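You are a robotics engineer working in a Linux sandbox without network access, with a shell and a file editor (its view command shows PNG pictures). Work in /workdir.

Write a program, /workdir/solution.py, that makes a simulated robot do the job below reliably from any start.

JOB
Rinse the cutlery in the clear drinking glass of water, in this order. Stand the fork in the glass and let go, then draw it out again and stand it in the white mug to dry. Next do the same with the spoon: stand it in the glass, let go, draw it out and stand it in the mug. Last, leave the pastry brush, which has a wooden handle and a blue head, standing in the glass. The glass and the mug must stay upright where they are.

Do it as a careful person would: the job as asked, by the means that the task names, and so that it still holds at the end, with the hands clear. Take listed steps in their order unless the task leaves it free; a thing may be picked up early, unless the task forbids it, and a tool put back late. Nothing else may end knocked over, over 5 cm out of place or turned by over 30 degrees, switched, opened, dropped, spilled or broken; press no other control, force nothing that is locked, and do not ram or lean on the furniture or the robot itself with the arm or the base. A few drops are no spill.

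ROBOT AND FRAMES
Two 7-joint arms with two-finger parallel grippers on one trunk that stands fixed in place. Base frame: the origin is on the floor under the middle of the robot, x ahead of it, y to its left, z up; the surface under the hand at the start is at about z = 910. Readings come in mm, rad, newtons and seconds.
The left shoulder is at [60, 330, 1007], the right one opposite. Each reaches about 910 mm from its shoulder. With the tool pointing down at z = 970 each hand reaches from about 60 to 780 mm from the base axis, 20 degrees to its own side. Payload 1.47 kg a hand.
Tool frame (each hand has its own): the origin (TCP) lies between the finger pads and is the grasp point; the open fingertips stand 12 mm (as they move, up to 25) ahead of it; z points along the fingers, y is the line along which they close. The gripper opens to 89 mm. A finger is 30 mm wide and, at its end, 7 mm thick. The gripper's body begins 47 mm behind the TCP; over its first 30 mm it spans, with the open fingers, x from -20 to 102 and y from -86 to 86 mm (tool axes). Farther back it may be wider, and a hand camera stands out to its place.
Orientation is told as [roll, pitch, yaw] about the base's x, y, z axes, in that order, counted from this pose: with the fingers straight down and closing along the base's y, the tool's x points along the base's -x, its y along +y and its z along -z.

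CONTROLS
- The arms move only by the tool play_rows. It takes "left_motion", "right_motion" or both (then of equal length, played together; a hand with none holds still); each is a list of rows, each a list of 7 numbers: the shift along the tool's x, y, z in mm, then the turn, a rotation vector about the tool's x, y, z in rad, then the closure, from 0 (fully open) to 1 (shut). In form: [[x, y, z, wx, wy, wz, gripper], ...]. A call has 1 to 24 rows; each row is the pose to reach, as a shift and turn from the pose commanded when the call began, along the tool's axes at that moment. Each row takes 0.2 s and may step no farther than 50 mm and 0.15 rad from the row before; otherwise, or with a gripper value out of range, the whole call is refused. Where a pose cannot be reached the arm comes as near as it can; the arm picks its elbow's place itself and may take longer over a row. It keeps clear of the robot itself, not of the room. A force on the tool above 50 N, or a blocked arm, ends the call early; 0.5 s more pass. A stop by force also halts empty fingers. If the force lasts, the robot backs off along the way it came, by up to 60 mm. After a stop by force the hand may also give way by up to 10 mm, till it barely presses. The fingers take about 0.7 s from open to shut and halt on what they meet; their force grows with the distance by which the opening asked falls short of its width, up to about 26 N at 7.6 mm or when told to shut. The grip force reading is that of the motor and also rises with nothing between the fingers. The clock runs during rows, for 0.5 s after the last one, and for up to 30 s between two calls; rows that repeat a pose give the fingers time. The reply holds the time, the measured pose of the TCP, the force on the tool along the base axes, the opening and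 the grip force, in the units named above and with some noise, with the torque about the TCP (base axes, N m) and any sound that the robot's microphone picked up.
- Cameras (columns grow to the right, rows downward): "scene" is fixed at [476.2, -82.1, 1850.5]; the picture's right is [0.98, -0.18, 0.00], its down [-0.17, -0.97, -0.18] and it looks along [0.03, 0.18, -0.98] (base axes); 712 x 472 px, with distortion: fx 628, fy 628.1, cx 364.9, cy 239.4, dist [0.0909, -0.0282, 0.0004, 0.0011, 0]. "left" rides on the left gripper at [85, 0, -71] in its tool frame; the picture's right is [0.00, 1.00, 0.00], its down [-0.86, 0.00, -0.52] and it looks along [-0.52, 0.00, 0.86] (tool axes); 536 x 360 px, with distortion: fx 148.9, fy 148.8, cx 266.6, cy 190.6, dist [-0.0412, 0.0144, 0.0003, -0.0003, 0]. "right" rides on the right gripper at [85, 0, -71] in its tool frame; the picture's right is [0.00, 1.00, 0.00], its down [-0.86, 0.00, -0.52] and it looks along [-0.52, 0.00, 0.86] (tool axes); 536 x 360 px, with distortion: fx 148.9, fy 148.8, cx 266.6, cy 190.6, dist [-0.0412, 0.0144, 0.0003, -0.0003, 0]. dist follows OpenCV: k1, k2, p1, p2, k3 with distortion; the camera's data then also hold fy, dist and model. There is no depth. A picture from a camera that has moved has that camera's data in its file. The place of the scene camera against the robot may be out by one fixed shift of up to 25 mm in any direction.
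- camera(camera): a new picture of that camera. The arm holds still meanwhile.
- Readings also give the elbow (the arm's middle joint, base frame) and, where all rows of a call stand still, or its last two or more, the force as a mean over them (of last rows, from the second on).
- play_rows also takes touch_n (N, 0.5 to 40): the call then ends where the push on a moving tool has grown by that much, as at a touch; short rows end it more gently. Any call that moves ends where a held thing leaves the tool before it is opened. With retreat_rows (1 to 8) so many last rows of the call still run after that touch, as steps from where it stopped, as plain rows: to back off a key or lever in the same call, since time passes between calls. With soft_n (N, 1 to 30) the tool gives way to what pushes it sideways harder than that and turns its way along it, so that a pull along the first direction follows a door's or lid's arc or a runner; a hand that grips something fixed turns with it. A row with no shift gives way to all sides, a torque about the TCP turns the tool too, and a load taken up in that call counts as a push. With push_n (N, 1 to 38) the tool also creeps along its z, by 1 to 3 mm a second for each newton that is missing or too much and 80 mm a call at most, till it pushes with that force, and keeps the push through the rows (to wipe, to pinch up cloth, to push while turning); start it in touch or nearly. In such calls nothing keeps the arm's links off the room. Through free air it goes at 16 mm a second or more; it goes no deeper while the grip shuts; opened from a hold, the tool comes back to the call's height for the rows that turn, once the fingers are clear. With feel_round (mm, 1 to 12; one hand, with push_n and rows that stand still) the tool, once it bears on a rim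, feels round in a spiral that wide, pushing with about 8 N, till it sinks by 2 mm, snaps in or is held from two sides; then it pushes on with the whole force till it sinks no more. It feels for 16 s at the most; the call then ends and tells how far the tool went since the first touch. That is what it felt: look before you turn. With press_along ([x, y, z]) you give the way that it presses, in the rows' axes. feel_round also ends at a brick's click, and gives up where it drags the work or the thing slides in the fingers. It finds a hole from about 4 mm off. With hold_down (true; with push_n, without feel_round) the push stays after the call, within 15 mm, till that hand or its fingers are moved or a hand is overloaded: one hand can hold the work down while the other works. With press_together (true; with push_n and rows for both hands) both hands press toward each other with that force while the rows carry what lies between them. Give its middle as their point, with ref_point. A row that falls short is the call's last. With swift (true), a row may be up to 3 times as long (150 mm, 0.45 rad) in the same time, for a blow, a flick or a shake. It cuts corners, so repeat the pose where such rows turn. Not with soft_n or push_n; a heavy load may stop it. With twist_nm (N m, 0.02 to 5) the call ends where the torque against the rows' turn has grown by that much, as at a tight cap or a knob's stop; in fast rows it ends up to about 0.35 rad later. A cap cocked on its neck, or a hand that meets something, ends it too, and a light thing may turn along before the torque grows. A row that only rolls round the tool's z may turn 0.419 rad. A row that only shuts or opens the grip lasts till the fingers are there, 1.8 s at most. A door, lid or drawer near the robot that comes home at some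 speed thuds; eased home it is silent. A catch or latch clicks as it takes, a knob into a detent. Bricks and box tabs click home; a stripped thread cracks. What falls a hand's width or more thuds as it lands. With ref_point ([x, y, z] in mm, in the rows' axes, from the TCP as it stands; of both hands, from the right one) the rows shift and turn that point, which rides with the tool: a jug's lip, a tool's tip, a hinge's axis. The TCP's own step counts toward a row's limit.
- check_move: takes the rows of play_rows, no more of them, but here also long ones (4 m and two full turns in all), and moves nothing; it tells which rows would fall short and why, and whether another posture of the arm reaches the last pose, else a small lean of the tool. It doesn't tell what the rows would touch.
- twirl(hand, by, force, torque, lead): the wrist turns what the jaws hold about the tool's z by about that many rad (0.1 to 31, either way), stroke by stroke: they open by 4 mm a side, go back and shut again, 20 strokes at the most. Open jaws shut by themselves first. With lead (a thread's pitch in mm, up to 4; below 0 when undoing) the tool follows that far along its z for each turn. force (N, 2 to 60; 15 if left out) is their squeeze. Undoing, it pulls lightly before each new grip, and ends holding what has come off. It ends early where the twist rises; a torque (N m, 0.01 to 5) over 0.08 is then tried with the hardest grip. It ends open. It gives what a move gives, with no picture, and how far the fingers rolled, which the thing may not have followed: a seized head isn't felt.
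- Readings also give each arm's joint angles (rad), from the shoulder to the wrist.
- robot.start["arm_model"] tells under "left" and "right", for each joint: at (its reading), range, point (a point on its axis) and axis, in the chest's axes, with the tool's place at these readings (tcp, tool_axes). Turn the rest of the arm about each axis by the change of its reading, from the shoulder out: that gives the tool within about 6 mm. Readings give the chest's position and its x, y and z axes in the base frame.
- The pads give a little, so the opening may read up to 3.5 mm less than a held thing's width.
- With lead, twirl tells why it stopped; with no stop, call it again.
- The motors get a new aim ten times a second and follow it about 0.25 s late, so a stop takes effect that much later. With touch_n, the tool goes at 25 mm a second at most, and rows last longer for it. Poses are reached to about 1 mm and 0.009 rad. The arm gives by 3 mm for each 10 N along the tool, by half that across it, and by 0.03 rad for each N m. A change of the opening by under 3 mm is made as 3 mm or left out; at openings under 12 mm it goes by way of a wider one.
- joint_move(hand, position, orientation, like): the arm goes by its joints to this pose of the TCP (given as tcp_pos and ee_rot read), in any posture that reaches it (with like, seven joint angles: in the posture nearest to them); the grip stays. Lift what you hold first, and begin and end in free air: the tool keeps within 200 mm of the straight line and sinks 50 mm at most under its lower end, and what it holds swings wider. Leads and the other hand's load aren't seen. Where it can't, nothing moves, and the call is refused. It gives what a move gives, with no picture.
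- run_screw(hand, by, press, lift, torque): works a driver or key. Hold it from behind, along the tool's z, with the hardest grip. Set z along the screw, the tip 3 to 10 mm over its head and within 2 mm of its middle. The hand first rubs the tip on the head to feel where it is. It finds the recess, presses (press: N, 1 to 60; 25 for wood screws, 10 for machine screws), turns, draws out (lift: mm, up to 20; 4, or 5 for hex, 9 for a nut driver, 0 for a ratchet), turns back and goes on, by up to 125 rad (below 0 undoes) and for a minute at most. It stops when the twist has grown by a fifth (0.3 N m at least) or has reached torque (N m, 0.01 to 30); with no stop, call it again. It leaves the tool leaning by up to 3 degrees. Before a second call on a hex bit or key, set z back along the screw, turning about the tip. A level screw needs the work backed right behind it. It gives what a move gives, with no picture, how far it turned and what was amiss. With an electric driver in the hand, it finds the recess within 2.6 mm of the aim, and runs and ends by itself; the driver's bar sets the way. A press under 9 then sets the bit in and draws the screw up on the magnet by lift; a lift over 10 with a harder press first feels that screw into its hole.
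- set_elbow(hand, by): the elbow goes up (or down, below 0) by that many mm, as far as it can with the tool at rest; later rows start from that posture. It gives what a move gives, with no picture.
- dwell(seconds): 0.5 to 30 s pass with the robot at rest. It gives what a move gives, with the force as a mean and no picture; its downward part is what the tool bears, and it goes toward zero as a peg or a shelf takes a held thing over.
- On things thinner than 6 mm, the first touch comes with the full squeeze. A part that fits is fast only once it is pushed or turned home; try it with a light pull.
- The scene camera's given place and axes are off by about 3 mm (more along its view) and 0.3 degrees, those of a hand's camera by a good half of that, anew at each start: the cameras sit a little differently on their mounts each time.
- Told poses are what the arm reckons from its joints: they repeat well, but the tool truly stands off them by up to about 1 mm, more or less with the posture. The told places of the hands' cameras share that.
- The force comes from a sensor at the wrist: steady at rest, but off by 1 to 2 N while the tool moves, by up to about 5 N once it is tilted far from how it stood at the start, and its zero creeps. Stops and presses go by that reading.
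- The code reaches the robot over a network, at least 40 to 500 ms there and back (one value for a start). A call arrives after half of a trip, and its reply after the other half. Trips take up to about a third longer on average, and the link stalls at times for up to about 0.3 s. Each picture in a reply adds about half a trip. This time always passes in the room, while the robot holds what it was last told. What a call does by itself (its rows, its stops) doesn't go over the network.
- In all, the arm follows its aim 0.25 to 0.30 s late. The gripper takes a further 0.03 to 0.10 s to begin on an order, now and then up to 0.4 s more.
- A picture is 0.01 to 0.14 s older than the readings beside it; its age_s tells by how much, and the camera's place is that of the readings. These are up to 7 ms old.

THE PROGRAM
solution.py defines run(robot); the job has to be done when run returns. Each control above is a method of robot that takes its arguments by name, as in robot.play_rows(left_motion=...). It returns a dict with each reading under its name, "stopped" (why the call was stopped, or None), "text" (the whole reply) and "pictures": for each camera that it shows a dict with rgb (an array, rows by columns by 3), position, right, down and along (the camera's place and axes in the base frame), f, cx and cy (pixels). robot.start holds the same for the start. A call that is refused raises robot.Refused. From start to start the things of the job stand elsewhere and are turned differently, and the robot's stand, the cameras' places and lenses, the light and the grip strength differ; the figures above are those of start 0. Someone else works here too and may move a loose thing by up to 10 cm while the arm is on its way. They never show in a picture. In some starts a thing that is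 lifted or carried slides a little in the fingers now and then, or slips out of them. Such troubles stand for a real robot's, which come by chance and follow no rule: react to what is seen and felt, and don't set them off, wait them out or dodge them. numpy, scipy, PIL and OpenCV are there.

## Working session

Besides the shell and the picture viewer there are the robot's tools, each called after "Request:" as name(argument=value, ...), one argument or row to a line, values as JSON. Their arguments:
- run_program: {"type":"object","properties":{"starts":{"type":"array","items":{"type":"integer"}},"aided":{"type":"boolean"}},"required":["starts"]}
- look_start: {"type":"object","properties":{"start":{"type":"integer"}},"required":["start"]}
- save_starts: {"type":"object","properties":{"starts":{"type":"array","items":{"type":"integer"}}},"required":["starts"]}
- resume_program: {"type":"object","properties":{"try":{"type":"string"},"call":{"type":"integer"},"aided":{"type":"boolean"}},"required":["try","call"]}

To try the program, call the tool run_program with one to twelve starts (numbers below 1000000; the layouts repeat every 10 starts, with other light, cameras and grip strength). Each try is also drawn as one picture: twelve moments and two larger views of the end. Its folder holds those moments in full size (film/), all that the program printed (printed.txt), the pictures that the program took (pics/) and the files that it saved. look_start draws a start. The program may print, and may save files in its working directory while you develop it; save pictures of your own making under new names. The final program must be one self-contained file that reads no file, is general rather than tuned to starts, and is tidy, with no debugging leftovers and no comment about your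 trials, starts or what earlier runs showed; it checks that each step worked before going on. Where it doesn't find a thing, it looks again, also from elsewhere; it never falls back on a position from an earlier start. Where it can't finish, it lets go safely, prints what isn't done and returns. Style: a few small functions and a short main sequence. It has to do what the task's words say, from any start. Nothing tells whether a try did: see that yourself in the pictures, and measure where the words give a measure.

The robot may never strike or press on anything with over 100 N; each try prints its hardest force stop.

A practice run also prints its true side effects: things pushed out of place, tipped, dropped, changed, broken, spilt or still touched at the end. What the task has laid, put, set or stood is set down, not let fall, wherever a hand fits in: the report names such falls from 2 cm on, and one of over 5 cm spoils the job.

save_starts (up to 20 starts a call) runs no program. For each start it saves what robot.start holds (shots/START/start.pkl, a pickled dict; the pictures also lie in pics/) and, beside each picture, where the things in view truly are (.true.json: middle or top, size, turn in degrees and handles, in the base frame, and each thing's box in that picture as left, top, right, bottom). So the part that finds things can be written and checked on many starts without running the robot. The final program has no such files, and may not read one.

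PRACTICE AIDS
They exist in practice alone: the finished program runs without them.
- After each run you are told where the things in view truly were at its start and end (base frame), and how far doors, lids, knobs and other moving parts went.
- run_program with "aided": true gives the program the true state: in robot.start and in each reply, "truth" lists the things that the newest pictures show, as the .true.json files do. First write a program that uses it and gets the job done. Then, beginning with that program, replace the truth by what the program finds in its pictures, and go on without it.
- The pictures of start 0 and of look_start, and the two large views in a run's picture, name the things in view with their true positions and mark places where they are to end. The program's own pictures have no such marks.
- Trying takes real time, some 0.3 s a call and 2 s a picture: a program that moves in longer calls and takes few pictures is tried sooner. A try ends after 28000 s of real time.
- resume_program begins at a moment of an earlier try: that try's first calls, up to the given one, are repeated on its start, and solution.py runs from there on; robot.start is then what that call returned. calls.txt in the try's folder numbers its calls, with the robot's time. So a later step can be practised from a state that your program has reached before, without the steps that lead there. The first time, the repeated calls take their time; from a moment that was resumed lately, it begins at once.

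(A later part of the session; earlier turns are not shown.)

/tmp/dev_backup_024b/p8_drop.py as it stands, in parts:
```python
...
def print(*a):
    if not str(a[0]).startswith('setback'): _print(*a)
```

Request:
run_program(
  starts=[170,171,172,173,174,175,176,177,178,179],
)

```text
start 170: the program ran to its end; ended at 517 s after 318 calls; force stops 0; side effects: none; picture: runs/026_start170/film.png
truly, at the start (base frame, mm): fork middle [658.0, 54.0, 921.0], turned -171.0 degrees; tumbler top [635.0, 186.0, 922.0], turned -119.0 degrees; mug top [820.0, 17.0, 917.0], turned -78.0 degrees; spoon middle [478.0, 136.0, 919.0], turned -63.0 degrees; pastry brush middle [480.0, -100.0, 916.0], turned -45.0 degrees; dish cloth middle [525.0, -318.0, 914.0], its own corners [[405.0, -213.0, 916.0], [420.0, -438.0, 913.0], [646.0, -419.0, 913.0], [630.0, -205.0, 913.0]], 99% lying open; tumbler middle [635.0, 186.0, 956.0], turned -119.0 degrees; kettle switch middle [683.0, -304.0, 948.0], turned to 0.0 degrees (shut 0.0, open 14.0); top sink unit drawer middle [624.0, -228.0, 787.0], slid to 0.0 (shut 0.0, open 475.0)
truly, at the end (base frame, mm): fork middle [797.0, 17.0, 999.0], turned 2.0 degrees; mug top [825.0, 14.0, 917.0], turned -79.0 degrees; spoon middle [807.0, 35.0, 994.0], turned -50.0 degrees; pastry brush middle [609.0, 210.0, 1010.0], turned -43.0 degrees; dish cloth middle [525.0, -318.0, 914.0], its own corners [[405.0, -213.0, 916.0], [420.0, -438.0, 913.0], [646.0, -419.0, 913.0], [630.0, -205.0, 913.0]], 99% lying open; tumbler middle [635.0, 186.0, 956.0], turned -119.0 degrees; kettle switch middle [683.0, -304.0, 948.0], turned to 0.0 degrees (shut 0.0, open 14.0)
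truly, parts that move: kettle switch turns from 0 (shut) to 14 (open) degrees: 0 at the start, 0 to 0 on the way, 0 at the end; top sink unit drawer slides from 0 (shut) to 475 (open) mm: 0 at the start, 0 to 0 on the way, 0 at the end; tap spout turns from 0 (shut) to 60 (open) degrees: 0 at the start, 0 to 0 on the way, 0 at the end; kettle lid turns from 0 (shut) to 82 (open) degrees: -0 at the start, -0 to -0 on the way, -0 at the end; tap lever turns from 0 (shut) to 40 (open) degrees: 0 at the start, 0 to 0 on the way, 0 at the end

start 171: the program ran to its end; ended at 668 s after 339 calls; force stops 0; side effects: none; picture: runs/026_start171/film.png
truly, at the start (base frame, mm): fork middle [483.0, 56.0, 921.0], turned -94.0 degrees; tumbler top [558.0, 123.0, 922.0], turned -97.0 degrees; mug top [579.0, -134.0, 917.0], turned 18.0 degrees; spoon middle [390.0, 50.0, 919.0], turned -78.0 degrees; pastry brush middle [430.0, -150.0, 916.0], turned -45.0 degrees; tumbler middle [558.0, 123.0, 956.0], turned -97.0 degrees; mug middle [596.0, -129.0, 957.0], turned 18.0 degrees; dish cloth middle [475.0, -368.0, 914.0], its own corners [[355.0, -263.0, 916.0], [370.0, -488.0, 913.0], [596.0, -469.0, 913.0], [580.0, -255.0, 913.0]], 99% lying open; kettle switch middle [633.0, -354.0, 948.0], turned to 0.0 degrees (shut 0.0, open 14.0); kettle lid middle [743.0, -358.0, 1125.0], turned to -0.0 degrees (shut 0.0, open 82.0)
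truly, at the end (base frame, mm): fork middle [555.0, -119.0, 999.0], turned -20.0 degrees; mug top [579.0, -134.0, 917.0], turned 18.0 degrees; spoon middle [575.0, -108.0, 992.0], turned -80.0 degrees; pastry brush middle [541.0, 154.0, 1010.0], turned -60.0 degrees; dish cloth middle [475.0, -368.0, 914.0], its own corners [[355.0, -263.0, 916.0], [370.0, -488.0, 913.0], [596.0, -469.0, 913.0], [580.0, -255.0, 913.0]], 99% lying open; kettle switch middle [633.0, -354.0, 948.0], turned to 0.0 degrees (shut 0.0, open 14.0); tumbler middle [558.0, 123.0, 956.0], turned -97.0 degrees; mug middle [596.0, -128.0, 957.0], turned 18.0 degrees; kettle lid middle [743.0, -358.0, 1125.0], turned to -0.0 degrees (shut 0.0, open 82.0)
truly, parts that move: kettle switch turns from 0 (shut) to 14 (open) degrees: 0 at the start, 0 to 0 on the way, 0 at the end; kettle lid turns from 0 (shut) to 82 (open) degrees: -0 at the start, -0 to -0 on the way, -0 at the end; top sink unit drawer slides from 0 (shut) to 475 (open) mm: 0 at the start, 0 to 0 on the way, 0 at the end; tap spout turns from 0 (shut) to 60 (open) degrees: 0 at the start, 0 to 0 on the way, 0 at the end; tap lever turns from 0 (shut) to 40 (open) degrees: 0 at the start, 0 to 0 on the way, 0 at the end
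setback: the fork slipped out

start 172: the program ran to its end; ended at 602 s after 353 calls; force stops 0; side effects: none; picture: runs/026_start172/film.png
truly, at the start (base frame, mm): fork middle [514.0, 184.0, 921.0], turned 55.0 degrees; tumbler top [672.0, 132.0, 922.0], turned -114.0 degrees; mug top [619.0, -39.0, 917.0], turned 116.0 degrees; spoon middle [400.0, 140.0, 919.0], turned -90.0 degrees; pastry brush middle [413.0, -59.0, 916.0], turned 11.0 degrees; tumbler middle [672.0, 132.0, 956.0], turned -114.0 degrees; mug middle [611.0, -23.0, 957.0], turned 116.0 degrees; dish cloth middle [475.0, -268.0, 914.0], its own corners [[355.0, -163.0, 916.0], [370.0, -388.0, 913.0], [596.0, -369.0, 913.0], [580.0, -155.0, 913.0]], 99% lying open; kettle switch middle [633.0, -254.0, 948.0], turned to 0.0 degrees (shut 0.0, open 14.0); kettle lid middle [743.0, -258.0, 1125.0], turned to -0.0 degrees (shut 0.0, open 82.0)
truly, at the end (base frame, mm): fork middle [594.0, -31.0, 999.0], turned -12.0 degrees; mug top [620.0, -41.0, 917.0], turned 116.0 degrees; spoon middle [613.0, -18.0, 995.0], turned -70.0 degrees; pastry brush middle [645.0, 155.0, 1010.0], turned -40.0 degrees; dish cloth middle [475.0, -268.0, 914.0], its own corners [[355.0, -163.0, 916.0], [370.0, -388.0, 913.0], [596.0, -369.0, 913.0], [580.0, -155.0, 913.0]], 99% lying open; kettle switch middle [633.0, -254.0, 948.0], turned to 0.0 degrees (shut 0.0, open 14.0); kettle lid middle [743.0, -258.0, 1125.0], turned to -0.0 degrees (shut 0.0, open 82.0)
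truly, parts that move: kettle switch turns from 0 (shut) to 14 (open) degrees: 0 at the start, 0 to 0 on the way, 0 at the end; kettle lid turns from 0 (shut) to 82 (open) degrees: -0 at the start, -0 to -0 on the way, -0 at the end; top sink unit drawer slides from 0 (shut) to 475 (open) mm: 0 at the start, 0 to 0 on the way, 0 at the end; tap spout turns from 0 (shut) to 60 (open) degrees: 0 at the start, 0 to 0 on the way, 0 at the end; tap lever turns from 0 (shut) to 40 (open) degrees: 0 at the start, 0 to 0 on the way, 0 at the end; right wall cupboard door turns from 0 (shut) to 108 (open) degrees: 0 at the start, 0 to 0 on the way, 0 at the end
setback: the fork slipped out

start 173: the program ran to its end; ended at 549 s after 333 calls; force stops 0; side effects: none; picture: runs/026_start173/film.png
truly, at the start (base frame, mm): fork middle [527.0, 226.0, 922.0], turned -140.0 degrees; tumbler top [862.0, 98.0, 922.0], turned 116.0 degrees; mug top [590.0, -24.0, 917.0], turned -55.0 degrees; spoon middle [390.0, 245.0, 919.0], turned -78.0 degrees; pastry brush middle [400.0, -72.0, 916.0], turned 30.0 degrees; mug middle [600.0, -39.0, 957.0], turned -55.0 degrees; dish cloth middle [475.0, -268.0, 914.0], its own corners [[355.0, -163.0, 916.0], [370.0, -388.0, 913.0], [596.0, -369.0, 913.0], [580.0, -155.0, 913.0]], 99% lying open; kettle switch middle [633.0, -254.0, 948.0], turned to 0.0 degrees (shut 0.0, open 14.0); kettle lid middle [743.0, -258.0, 1125.0], turned to -0.0 degrees (shut 0.0, open 82.0)
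truly, at the end (base frame, mm): fork middle [566.0, -10.0, 1000.0], turned -20.0 degrees; mug top [590.0, -24.0, 917.0], turned -55.0 degrees; spoon middle [585.0, 1.0, 993.0], turned -80.0 degrees; pastry brush middle [830.0, 115.0, 1010.0], turned -29.0 degrees; dish cloth middle [475.0, -268.0, 914.0], its own corners [[355.0, -163.0, 916.0], [370.0, -388.0, 913.0], [596.0, -369.0, 913.0], [580.0, -155.0, 913.0]], 99% lying open; kettle switch middle [633.0, -254.0, 948.0], turned to 0.0 degrees (shut 0.0, open 14.0); kettle lid middle [743.0, -258.0, 1125.0], turned to -0.0 degrees (shut 0.0, open 82.0)
truly, parts that move: kettle switch turns from 0 (shut) to 14 (open) degrees: 0 at the start, 0 to 0 on the way, 0 at the end; kettle lid turns from 0 (shut) to 82 (open) degrees: -0 at the start, -0 to -0 on the way, -0 at the end; tap spout turns from 0 (shut) to 60 (open) degrees: 0 at the start, 0 to 0 on the way, 0 at the end; tap lever turns from 0 (shut) to 40 (open) degrees: 0 at the start, 0 to 0 on the way, 0 at the end; top sink unit drawer slides from 0 (shut) to 475 (open) mm: 0 at the start, 0 to 0 on the way, 0 at the end; wall cupboard light button slides from 0 (shut) to 2 (open) mm: -0 at the start, -0 to -0 on the way, -0 at the end

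start 174: the program ran to its end; ended at 642 s after 373 calls; force stops 0; side effects: none; picture: runs/026_start174/film.png
truly, at the start (base frame, mm): fork middle [447.0, 174.0, 921.0], turned 64.0 degrees; tumbler top [683.0, 142.0, 922.0], turned -24.0 degrees; mug top [578.0, -37.0, 917.0], turned 63.0 degrees; spoon middle [300.0, 155.0, 919.0], turned 89.0 degrees; pastry brush middle [365.0, -63.0, 916.0], turned -33.0 degrees; mug middle [586.0, -21.0, 957.0], turned 63.0 degrees; dish cloth middle [425.0, -268.0, 914.0], its own corners [[305.0, -163.0, 916.0], [320.0, -388.0, 913.0], [546.0, -369.0, 913.0], [530.0, -155.0, 913.0]], 99% lying open; kettle switch middle [583.0, -254.0, 948.0], turned to 0.0 degrees (shut 0.0, open 14.0); kettle lid middle [693.0, -258.0, 1125.0], turned to -0.0 degrees (shut 0.0, open 82.0); kettle middle [678.0, -282.0, 1024.0], turned -120.0 degrees; top sink unit drawer middle [524.0, -178.0, 787.0], slid to 0.0 (shut 0.0, open 475.0); kettle base middle [694.0, -255.0, 921.0], turned -120.0 degrees; tumbler middle [683.0, 142.0, 956.0], turned -24.0 degrees
truly, at the end (base frame, mm): fork middle [553.0, -25.0, 1000.0], turned -14.0 degrees; mug top [578.0, -37.0, 917.0], turned 63.0 degrees; spoon middle [576.0, -11.0, 993.0], turned -79.0 degrees; pastry brush middle [657.0, 166.0, 1010.0], turned -42.0 degrees; dish cloth middle [425.0, -268.0, 914.0], its own corners [[305.0, -163.0, 916.0], [320.0, -388.0, 913.0], [546.0, -369.0, 913.0], [530.0, -155.0, 913.0]], 99% lying open; kettle switch middle [583.0, -254.0, 948.0], turned to 0.0 degrees (shut 0.0, open 14.0); kettle lid middle [693.0, -258.0, 1125.0], turned to -0.0 degrees (shut 0.0, open 82.0); kettle middle [678.0, -282.0, 1024.0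], turned -120.0 degrees
truly, parts that move: kettle switch turns from 0 (shut) to 14 (open) degrees: 0 at the start, 0 to 0 on the way, 0 at the end; kettle lid turns from 0 (shut) to 82 (open) degrees: -0 at the start, -0 to -0 on the way, -0 at the end; top sink unit drawer slides from 0 (shut) to 475 (open) mm: 0 at the start, 0 to 0 on the way, 0 at the end; second sink unit drawer slides from 0 (shut) to 475 (open) mm: 0 at the start, 0 to 0 on the way, 0 at the end; tap lever turns from 0 (shut) to 40 (open) degrees: 0 at the start, 0 to 0 on the way, 0 at the end; tap spout turns from 0 (shut) to 60 (open) degrees: 0 at the start, 0 to 0 on the way, 0 at the end
setback: the right hand missed the fork
setback: the spoon does not show well in the right hand
setback: the spoon has slid in the right hand
setback: the spoon has slid in the right hand

start 175: the program ran to its end; ended at 650 s after 359 calls; force stops 0; side effects: none; picture: runs/026_start175/film.png
truly, at the start (base frame, mm): fork middle [611.0, 218.0, 921.0], turned 26.0 degrees; tumbler top [759.0, -8.0, 922.0], turned 146.0 degrees; mug top [627.0, 40.0, 917.0], turned 92.0 degrees; spoon middle [413.0, 216.0, 920.0], turned -133.0 degrees; pastry brush middle [436.0, 4.0, 916.0], turned -1.0 degrees; dish cloth middle [475.0, -268.0, 914.0], its own corners [[355.0, -163.0, 916.0], [370.0, -388.0, 913.0], [596.0, -369.0, 913.0], [580.0, -155.0, 913.0]], 99% lying open; mug middle [626.0, 58.0, 957.0], turned 92.0 degrees; kettle switch middle [633.0, -254.0, 948.0], turned to 0.0 degrees (shut 0.0, open 14.0); kettle lid middle [743.0, -258.0, 1125.0], turned to -0.0 degrees (shut 0.0, open 82.0); kettle middle [728.0, -282.0, 1024.0], turned -120.0 degrees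; top sink unit drawer middle [574.0, -178.0, 787.0], slid to 0.0 (shut 0.0, open 475.0); tumbler middle [759.0, -8.0, 956.0], turned 146.0 degrees
truly, at the end (base frame, mm): fork middle [602.0, 52.0, 999.0], turned -14.0 degrees; tumbler top [759.0, -8.0, 922.0], turned 146.0 degrees; spoon middle [621.0, 67.0, 994.0], turned -71.0 degrees; pastry brush middle [742.0, 23.0, 1010.0], turned -61.0 degrees; dish cloth middle [475.0, -268.0, 914.0], its own corners [[355.0, -163.0, 916.0], [370.0, -388.0, 913.0], [596.0, -369.0, 913.0], [580.0, -155.0, 913.0]], 99% lying open; kettle switch middle [633.0, -254.0, 948.0], turned to 0.0 degrees (shut 0.0, open 14.0); kettle lid middle [743.0, -258.0, 1125.0], turned to -0.0 degrees (shut 0.0, open 82.0)
truly, parts that move: kettle switch turns from 0 (shut) to 14 (open) degrees: 0 at the start, 0 to 0 on the way, 0 at the end; kettle lid turns from 0 (shut) to 82 (open) degrees: -0 at the start, -0 to -0 on the way, -0 at the end; top sink unit drawer slides from 0 (shut) to 475 (open) mm: 0 at the start, 0 to 0 on the way, 0 at the end; tap lever turns from 0 (shut) to 40 (open) degrees: 0 at the start, 0 to 0 on the way, 0 at the end; tap spout turns from 0 (shut) to 60 (open) degrees: 0 at the start, 0 to 0 on the way, 0 at the end

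start 176: the program ran to its end; ended at 617 s after 334 calls; force stops 0; side effects: none; picture: runs/026_start176/film.png
truly, at the start (base frame, mm): fork middle [500.0, 111.0, 921.0], turned -68.0 degrees; tumbler top [818.0, 139.0, 922.0], turned 16.0 degrees; mug top [713.0, -82.0, 917.0], turned -104.0 degrees; spoon middle [360.0, 169.0, 919.0], turned 81.0 degrees; pastry brush middle [432.0, -57.0, 916.0], turned 175.0 degrees; dish cloth middle [475.0, -318.0, 914.0], its own corners [[355.0, -213.0, 916.0], [370.0, -438.0, 913.0], [596.0, -419.0, 913.0], [580.0, -204.0, 913.0]], 99% lying open; kettle switch middle [633.0, -304.0, 948.0], turned to 0.0 degrees (shut 0.0, open 14.0); kettle lid middle [743.0, -308.0, 1125.0], turned to -0.0 degrees (shut 0.0, open 82.0); mug middle [709.0, -99.0, 957.0], turned -104.0 degrees
truly, at the end (base frame, mm): fork middle [691.0, -73.0, 999.0], turned -16.0 degrees; mug top [716.0, -86.0, 917.0], turned -106.0 degrees; spoon middle [713.0, -60.0, 993.0], turned -80.0 degrees; pastry brush middle [787.0, 157.0, 1010.0], turned -30.0 degrees; dish cloth middle [475.0, -318.0, 914.0], its own corners [[355.0, -213.0, 916.0], [370.0, -438.0, 913.0], [596.0, -419.0, 913.0], [580.0, -204.0, 913.0]], 99% lying open; kettle switch middle [633.0, -304.0, 948.0], turned to 0.0 degrees (shut 0.0, open 14.0); kettle lid middle [743.0, -308.0, 1125.0], turned to -0.0 degrees (shut 0.0, open 82.0)
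truly, parts that move: kettle switch turns from 0 (shut) to 14 (open) degrees: 0 at the start, 0 to 0 on the way, 0 at the end; kettle lid turns from 0 (shut) to 82 (open) degrees: -0 at the start, -0 to -0 on the way, -0 at the end; top sink unit drawer slides from 0 (shut) to 475 (open) mm: 0 at the start, 0 to 0 on the way, 0 at the end; second sink unit drawer slides from 0 (shut) to 475 (open) mm: 0 at the start, 0 to 0 on the way, 0 at the end; tap spout turns from 0 (shut) to 60 (open) degrees: 0 at the start, 0 to 0 on the way, 0 at the end; tap lever turns from 0 (shut) to 40 (open) degrees: 0 at the start, 0 to 0 on the way, 0 at the end

start 177: the program ran to its end; ended at 584 s after 357 calls; force stops 0; side effects: none; picture: runs/026_start177/film.png
truly, at the start (base frame, mm): fork middle [489.0, 170.0, 921.0], turned -91.0 degrees; tumbler top [809.0, 189.0, 922.0], turned 136.0 degrees; mug top [771.0, -18.0, 917.0], turned 65.0 degrees; spoon middle [365.0, 106.0, 919.0], turned 74.0 degrees; pastry brush middle [523.0, -45.0, 916.0], turned 169.0 degrees; dish cloth middle [475.0, -268.0, 914.0], its own corners [[355.0, -163.0, 916.0], [370.0, -388.0, 913.0], [596.0, -369.0, 913.0], [580.0, -155.0, 913.0]], 99% lying open; kettle switch middle [633.0, -254.0, 948.0], turned to 0.0 degrees (shut 0.0, open 14.0); kettle lid middle [743.0, -258.0, 1125.0], turned to -0.0 degrees (shut 0.0, open 82.0); kettle middle [728.0, -282.0, 1024.0], turned -120.0 degrees; top sink unit drawer middle [574.0, -178.0, 787.0], slid to 0.0 (shut 0.0, open 475.0)
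truly, at the end (base frame, mm): fork middle [745.0, -13.0, 998.0], turned -11.0 degrees; mug top [771.0, -18.0, 917.0], turned 65.0 degrees; spoon middle [758.0, 9.0, 997.0], turned -59.0 degrees; pastry brush middle [778.0, 208.0, 1011.0], turned -31.0 degrees; dish cloth middle [475.0, -268.0, 914.0], its own corners [[355.0, -163.0, 916.0], [370.0, -388.0, 913.0], [596.0, -369.0, 913.0], [580.0, -155.0, 913.0]], 99% lying open; kettle switch middle [633.0, -254.0, 948.0], turned to 0.0 degrees (shut 0.0, open 14.0); kettle lid middle [743.0, -258.0, 1125.0], turned to -0.0 degrees (shut 0.0, open 82.0)
truly, parts that move: kettle switch turns from 0 (shut) to 14 (open) degrees: 0 at the start, 0 to 0 on the way, 0 at the end; kettle lid turns from 0 (shut) to 82 (open) degrees: -0 at the start, -0 to -0 on the way, -0 at the end; top sink unit drawer slides from 0 (shut) to 475 (open) mm: 0 at the start, 0 to 0 on the way, 0 at the end; second sink unit drawer slides from 0 (shut) to 475 (open) mm: 0 at the start, 0 to 0 on the way, 0 at the end; tap spout turns from 0 (shut) to 60 (open) degrees: 0 at the start, 0 to 0 on the way, 0 at the end; tap lever turns from 0 (shut) to 40 (open) degrees: 0 at the start, 0 to 0 on the way, 0 at the end
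setback: the right hand missed the fork
setback: the fork is not where it was

start 178: the program ran to its end; ended at 798 s after 386 calls; force stops 0; side effects: none; picture: runs/026_start178/film.png
truly, at the start (base frame, mm): fork middle [629.0, 144.0, 921.0], turned -177.0 degrees; tumbler top [821.0, 144.0, 922.0], turned 133.0 degrees; mug top [755.0, -57.0, 917.0], turned 174.0 degrees; spoon middle [467.0, 23.0, 919.0], turned -160.0 degrees; pastry brush middle [518.0, -99.0, 916.0], turned -157.0 degrees; dish cloth middle [525.0, -318.0, 914.0], its own corners [[405.0, -213.0, 916.0], [420.0, -438.0, 913.0], [646.0, -419.0, 913.0], [630.0, -205.0, 913.0]], 99% lying open; kettle switch middle [683.0, -304.0, 948.0], turned to 0.0 degrees (shut 0.0, open 14.0)
truly, at the end (base frame, mm): fork middle [732.0, -40.0, 1000.0], turned -24.0 degrees; tumbler top [815.0, 147.0, 922.0], turned 134.0 degrees; mug top [755.0, -57.0, 917.0], turned 174.0 degrees; spoon middle [745.0, -32.0, 993.0], turned -70.0 degrees; pastry brush middle [784.0, 165.0, 1010.0], turned -30.0 degrees; dish cloth middle [525.0, -318.0, 914.0], its own corners [[405.0, -213.0, 916.0], [420.0, -438.0, 913.0], [646.0, -419.0, 913.0], [630.0, -205.0, 913.0]], 99% lying open; kettle switch middle [683.0, -304.0, 948.0], turned to 0.0 degrees (shut 0.0, open 14.0)
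truly, parts that move: kettle switch turns from 0 (shut) to 14 (open) degrees: 0 at the start, 0 to 0 on the way, 0 at the end; kettle lid turns from 0 (shut) to 82 (open) degrees: -0 at the start, -0 to -0 on the way, -0 at the end; top sink unit drawer slides from 0 (shut) to 475 (open) mm: 0 at the start, 0 to 0 on the way, 0 at the end; tap lever turns from 0 (shut) to 40 (open) degrees: 0 at the start, 0 to 0 on the way, 0 at the end; tap spout turns from 0 (shut) to 60 (open) degrees: 0 at the start, 0 to 0 on the way, 0 at the end
setback: the right hand missed the fork
setback: the right arm has no clear way
setback: the right arm has no clear way

start 179: the program ran to its end; ended at 656 s after 367 calls; force stops 0; side effects: none; picture: runs/026_start179/film.png
truly, at the start (base frame, mm): fork middle [491.0, 150.0, 921.0], turned 98.0 degrees; tumbler top [635.0, 173.0, 922.0], turned 131.0 degrees; mug top [800.0, -76.0, 917.0], turned 89.0 degrees; spoon middle [407.0, 167.0, 919.0], turned 99.0 degrees; pastry brush middle [515.0, -31.0, 916.0], turned 147.0 degrees; dish cloth middle [475.0, -268.0, 914.0], its own corners [[355.0, -163.0, 916.0], [370.0, -388.0, 913.0], [596.0, -369.0, 913.0], [580.0, -155.0, 913.0]], 99% lying open; kettle switch middle [633.0, -254.0, 948.0], turned to 0.0 degrees (shut 0.0, open 14.0); kettle lid middle [743.0, -258.0, 1125.0], turned to -0.0 degrees (shut 0.0, open 82.0); tumbler middle [635.0, 173.0, 956.0], turned 131.0 degrees
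truly, at the end (base frame, mm): fork middle [774.0, -65.0, 1000.0], turned -12.0 degrees; tumbler top [637.0, 169.0, 922.0], turned 132.0 degrees; mug top [800.0, -76.0, 917.0], turned 89.0 degrees; spoon middle [789.0, -51.0, 993.0], turned -70.0 degrees; pastry brush middle [614.0, 197.0, 1010.0], turned -50.0 degrees; dish cloth middle [475.0, -268.0, 914.0], its own corners [[355.0, -163.0, 916.0], [370.0, -388.0, 913.0], [596.0, -369.0, 913.0], [580.0, -155.0, 913.0]], 99% lying open; kettle switch middle [633.0, -254.0, 948.0], turned to 0.0 degrees (shut 0.0, open 14.0); tumbler middle [637.0, 169.0, 956.0], turned 132.0 degrees; kettle lid middle [743.0, -258.0, 1125.0], turned to -0.0 degrees (shut 0.0, open 82.0)
truly, parts that move: kettle switch turns from 0 (shut) to 14 (open) degrees: 0 at the start, 0 to 0 on the way, 0 at the end; kettle lid turns from 0 (shut) to 82 (open) degrees: -0 at the start, -0 to -0 on the way, -0 at the end; top sink unit drawer slides from 0 (shut) to 475 (open) mm: 0 at the start, 0 to 0 on the way, 0 at the end; second sink unit drawer slides from 0 (shut) to 475 (open) mm: 0 at the start, 0 to 0 on the way, 0 at the end; tap spout turns from 0 (shut) to 60 (open) degrees: 0 at the start, 0 to 0 on the way, 0 at the end; tap lever turns from 0 (shut) to 40 (open) degrees: 0 at the start, 0 to 0 on the way, 0 at the end
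setback: the fingers did not come down on the counter beside the pastry brush
```

```bash
cd /workdir/runs/026_start178; ls; ls pics | head -8; ls pics | wc -l; head -c 1500 calls.txt; echo; grep -n camera calls.txt | head -20 | cut -c1-120
```

```text
calls.txt
film
film.png
pics
printed.txt
solution.py
000_left.json
000_left.png
000_right.json
000_right.png
000_scene.json
000_scene.png
015_scene.json
015_scene.png
130
1 1.9 s joint_move
2 4.1 s joint_move
3 6.1 s joint_move
4 8.2 s joint_move
5 9.9 s joint_move
6 12.3 s joint_move
7 14.6 s joint_move
8 16.1 s joint_move
9 17.5 s joint_move
10 19.3 s joint_move
11 21.1 s joint_move
12 21.6 s camera
13 22.6 s camera
14 23.6 s camera
15 27.7 s camera
16 31.9 s camera
17 37.0 s play_rows
18 39.3 s joint_move
19 41.5 s joint_move
20 43.3 s joint_move
21 45.4 s joint_move
22 46.8 s joint_move
23 48.4 s joint_move
24 50.6 s joint_move
25 52.9 s joint_move
26 53.4 s camera
27 56.8 s play_rows
28 62.4 s play_rows
29 66.6 s play_rows
30 68.7 s play_rows
31 70.7 s play_rows
32 72.7 s play_rows
33 74.3 s play_rows
34 76.6 s joint_move
35 79.0 s joint_move
36 79.5 s camera
37 82.9 s play_rows
38 85.0 s joint_move
39 86.6 s joint_move
40 88.1 s joint_move
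41 89.6 s joint_move
42 91.1 s joint_move
43 92.6 s joint_move
44 94.3 s joint_move
45 96.0 s joint_move
46 98.0 s play_rows
47 100.1 s joint_move
48 101.5 s joint_move
49 103.1 s joint_move
50 104.8 s joint_move
51 106.4 s joint_move
52 108.0 s joint_move
53 109.6 s joint_move
54 111.1 s joint_move
55 111.6 s camera
56 114.7 s play_rows
57 120.4 s play_rows
58 124.9 s play_rows
59 127.0 s play_rows
60 129.3 s play_rows
61 131.6 s joint_move
62 133.2 s joint_move
63 134.6 s joint_move
64 136.1 s joint_move
65 137.9 s joint_move
66 143.7 s play_rows
67 148.3 s play_rows
68 150.4 s play_rows
69 152.8 s play_rows
70 154.6 s joint_move
71 156.5 s joint_move
72 158.2 s joint_move
73 159.9 s joint_move
74 16
12:12 21.6 s camera
13:13 22.6 s camera
14:14 23.6 s camera
15:15 27.7 s camera
16:16 31.9 s camera
26:26 53.4 s camera
36:36 79.5 s camera
55:55 111.6 s camera
84:84 176.4 s camera
100:100 218.9 s camera
102:102 221.7 s camera
122:122 262.5 s camera
135:135 286.9 s camera
137:137 289.4 s camera
139:139 292.6 s camera
140:140 293.2 s camera
144:144 308.1 s camera
145:145 308.8 s camera
149:149 315.2 s camera
150:150 315.9 s camera
```

View /workdir/runs/026_start178/film.png

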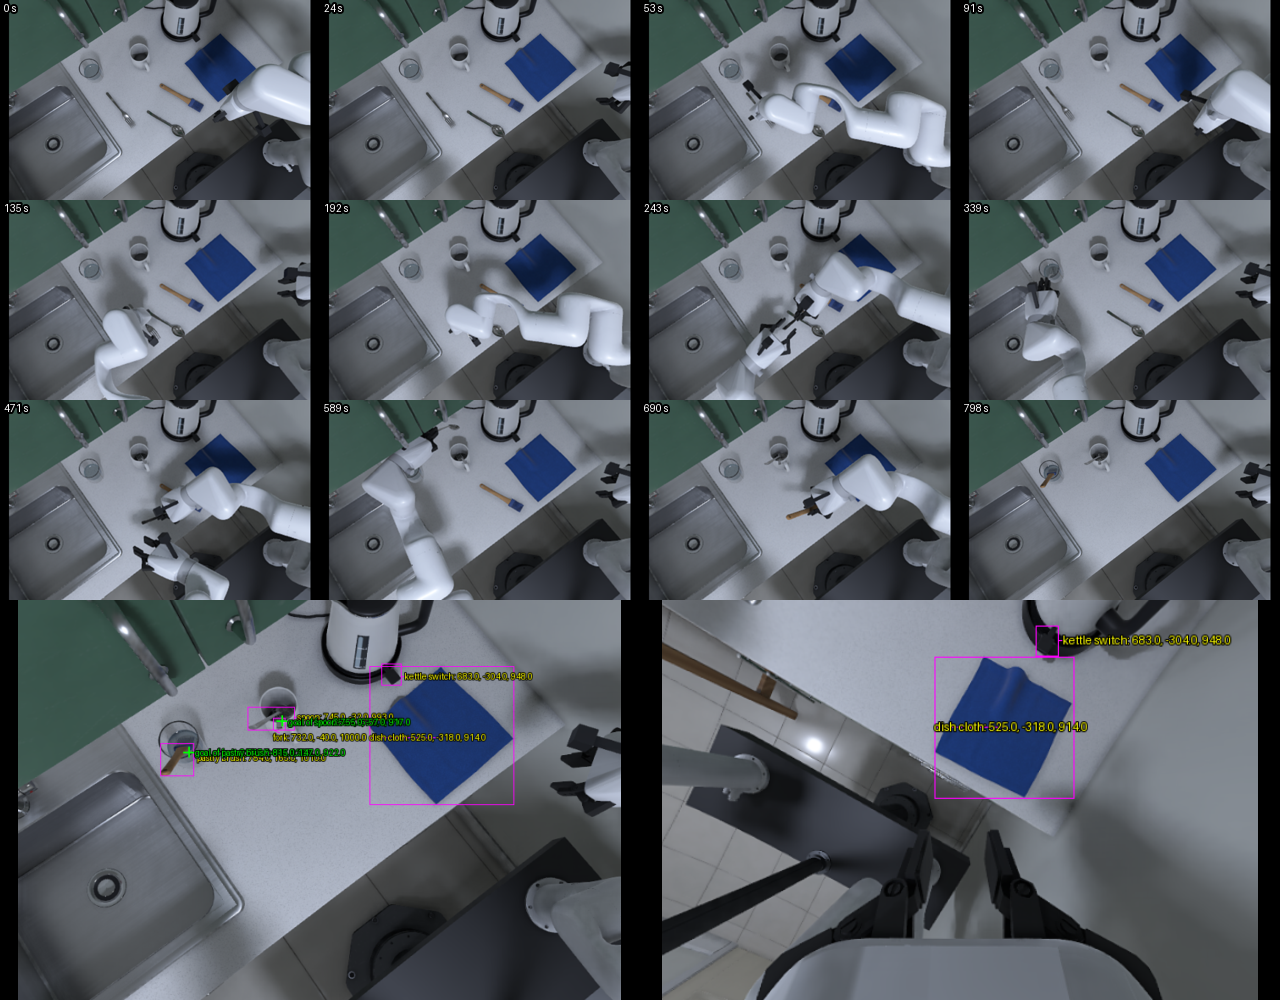

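```bash
cd /workdir/dev; cat > rel.py <<'E'
import glob,sys,os,cv2,numpy as np
rows=[]
for d in sorted(glob.glob('/workdir/runs/'+sys.argv[1])):
    have={os.path.basename(p)[:-4] for p in glob.glob(d+'/pics/*.png')}
    pairs=sorted(int(n[:3]) for n in have if n.endswith('right') and '%03d_left'%(int(n[:3])+1) in have)
    rel=[c for a,b,c in zip(pairs,pairs[1:],pairs[2:]) if c-b<=6 and b-a<=7 and not any(0<x-c<=6 for x in pairs)]
    print(d[-3:],rel)
    ims=[]
    for c in rel[-5:]:
        im=cv2.imread(d+'/pics/%03d_right.png'%c)[70:250,148:388].astype(float); im=np.uint8(np.clip(im*130/np.median(im),0,255)); im=cv2.resize(im,(300,225))
        cv2.putText(im,'%s #%d'%(d[-3:],c),(4,14),0,.5,(0,255,255)); ims.append(im)
    while len(ims)<5: ims.append(np.zeros((225,300,3),np.uint8))
    rows.append(np.hstack(ims))
cv2.imwrite('/tmp/s1.png',np.vstack(rows[:5])); cv2.imwrite('/tmp/s2.png',np.vstack(rows[5:] or rows[:1]))
E
python rel.py '026_*'
```

```text
170 [111, 161, 237, 280, 352]
171 [134, 175, 252, 295, 371]
172 [139, 267, 311, 384]
173 [112, 160, 243, 285, 363]
174 [120, 166, 291, 334, 409]
175 [103, 160, 242, 292, 388]
176 [98, 143, 223, 277, 370]
177 [138, 182, 259, 309, 389]
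178 [182, 229, 304, 352, 426]
179 [108, 167, 248, 294, 405]
```

View /tmp/s1.png

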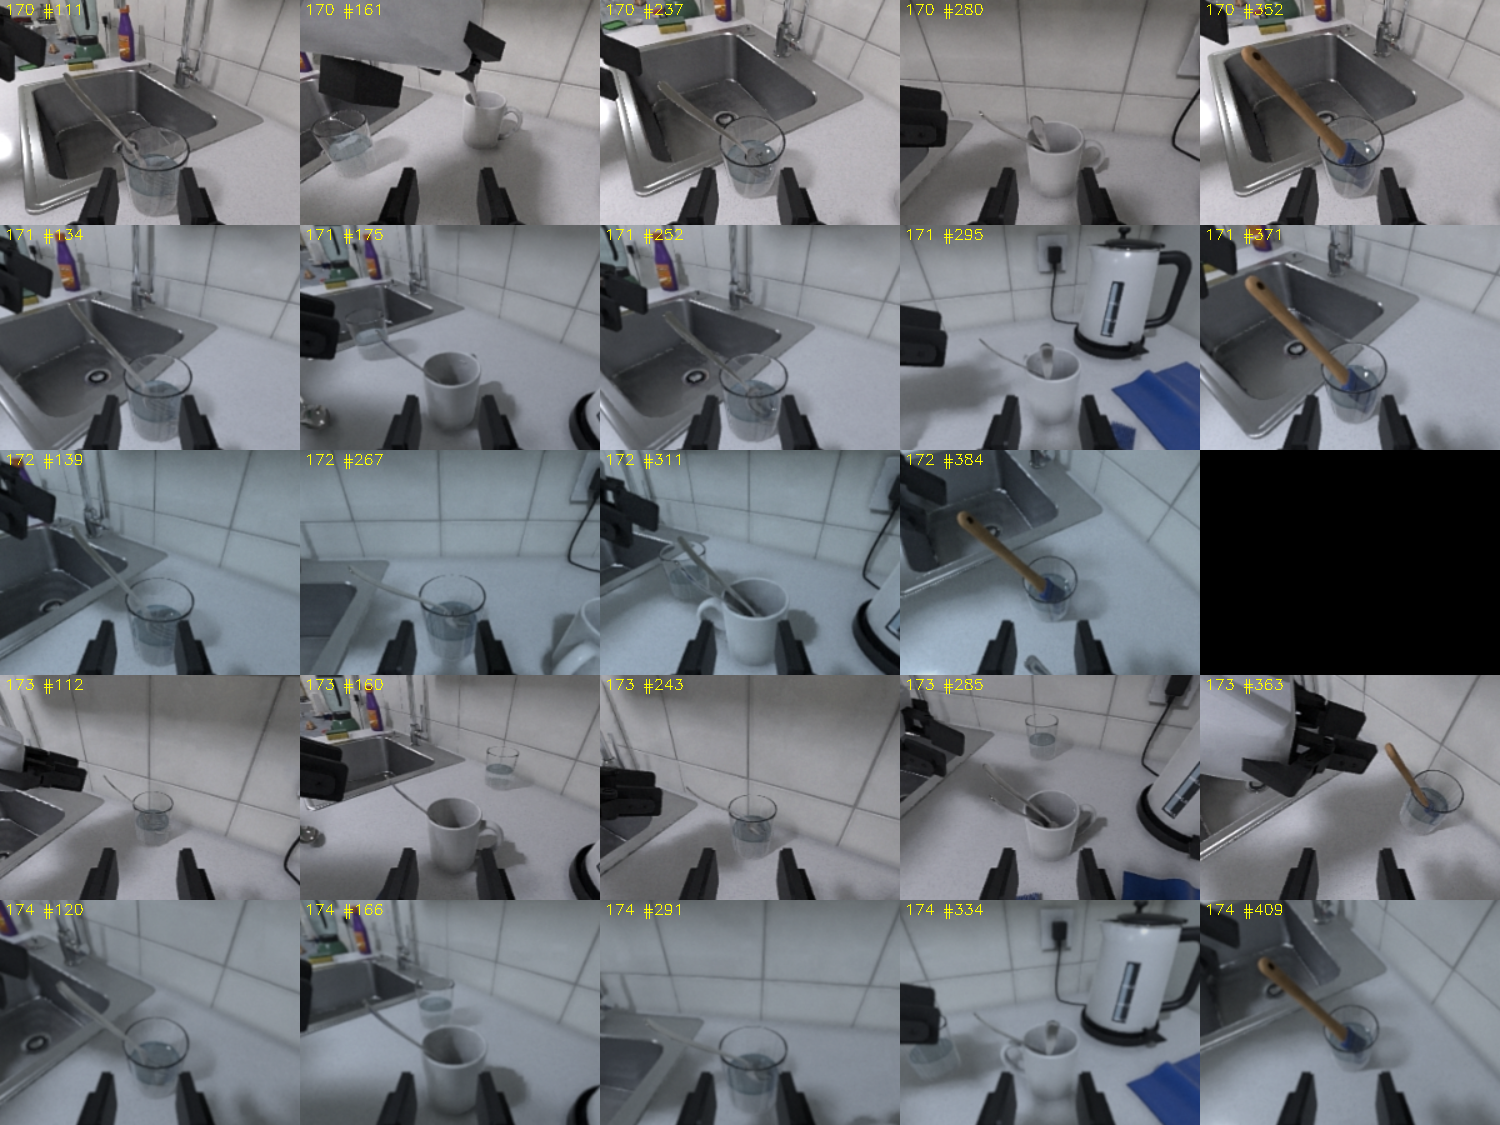

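View /tmp/s2.png

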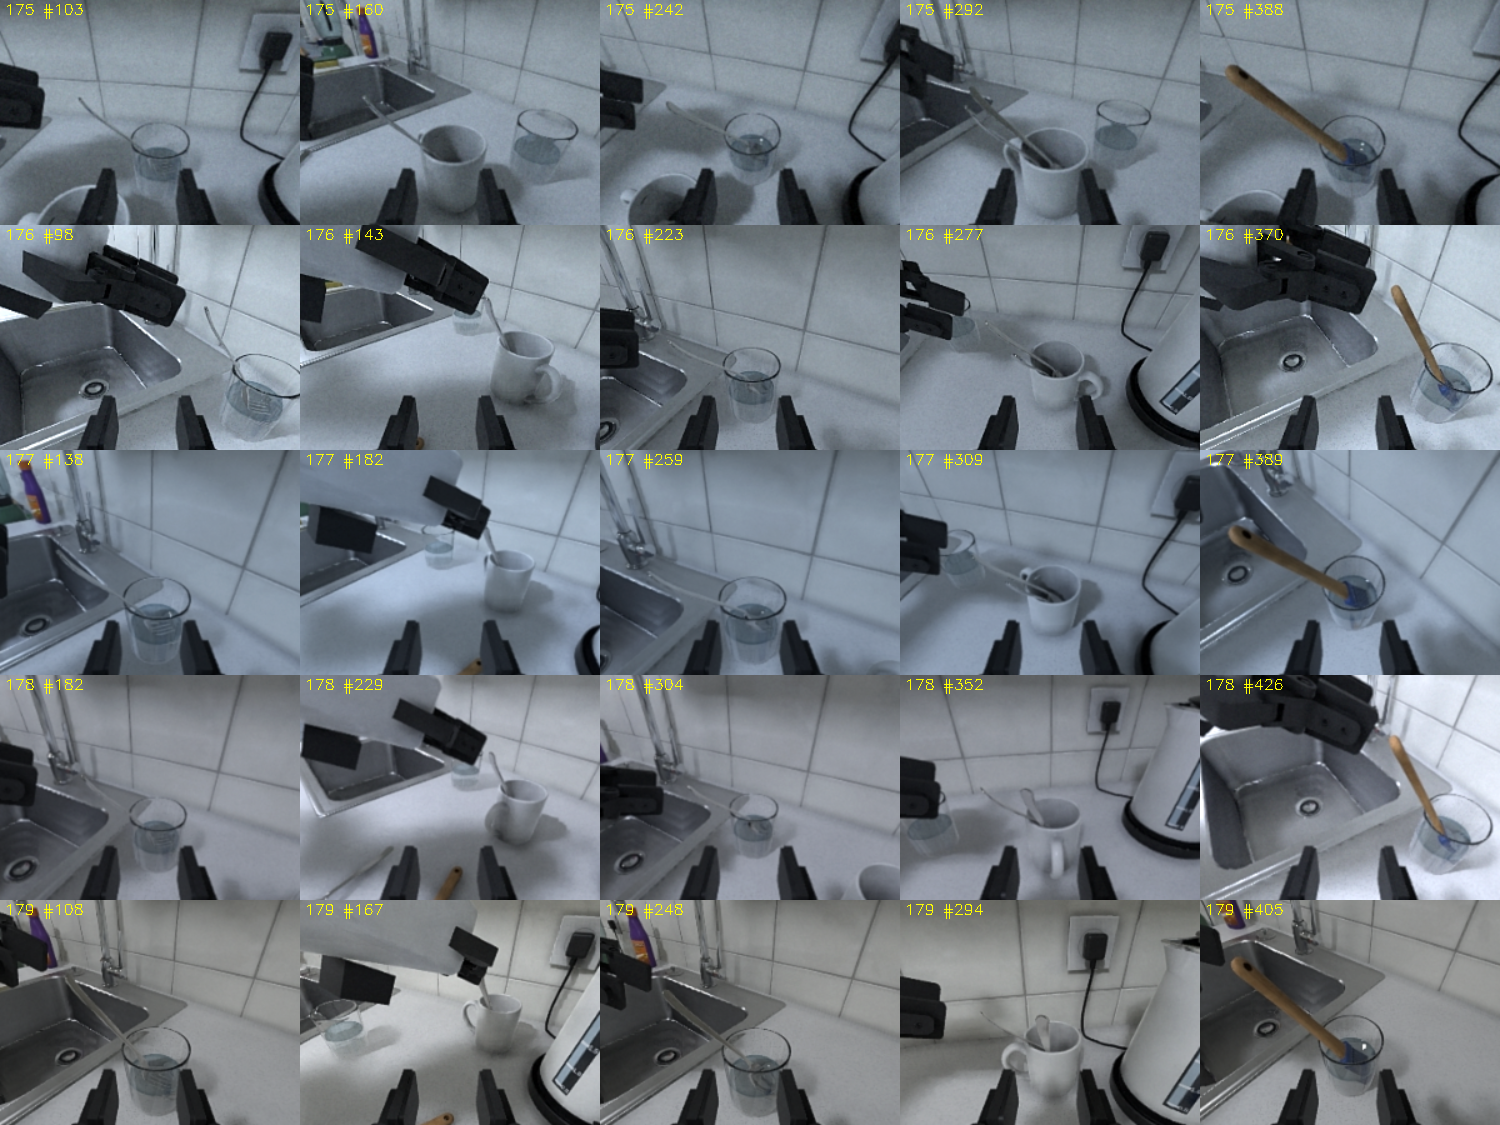

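```bash
cd /workdir/runs/026_start172; ls pics | grep png | awk -F_ '$1>139 && $1<215' | tr '\n' ' '; sed -n 140,165p calls.txt | tr '\n' ';'; cmp /workdir/solution.py /tmp/final_026.py && echo same
```

```text
140_left.png 169_left.png 173_right.png 175_right.png 177_right.png 179_left.png 183_right.png 184_left.png 189_right.png 190_left.png 206_right.png 140 257.4 s joint_move;141 258.9 s joint_move;142 260.4 s joint_move;143 260.6 s camera;144 262.5 s joint_move;145 264.0 s joint_move;146 265.5 s joint_move;147 265.7 s camera;148 267.0 s play_rows;149 267.1 s camera;150 269.3 s play_rows;151 269.5 s camera;152 269.7 s camera;153 275.2 s play_rows;154 280.6 s play_rows;155 283.0 s play_rows;156 283.2 s camera;157 283.4 s camera;158 285.3 s play_rows;159 287.0 s play_rows;160 288.8 s play_rows;161 288.9 s camera;162 289.1 s camera;163 291.1 s joint_move;164 292.5 s joint_move;165 293.9 s joint_move;same
```

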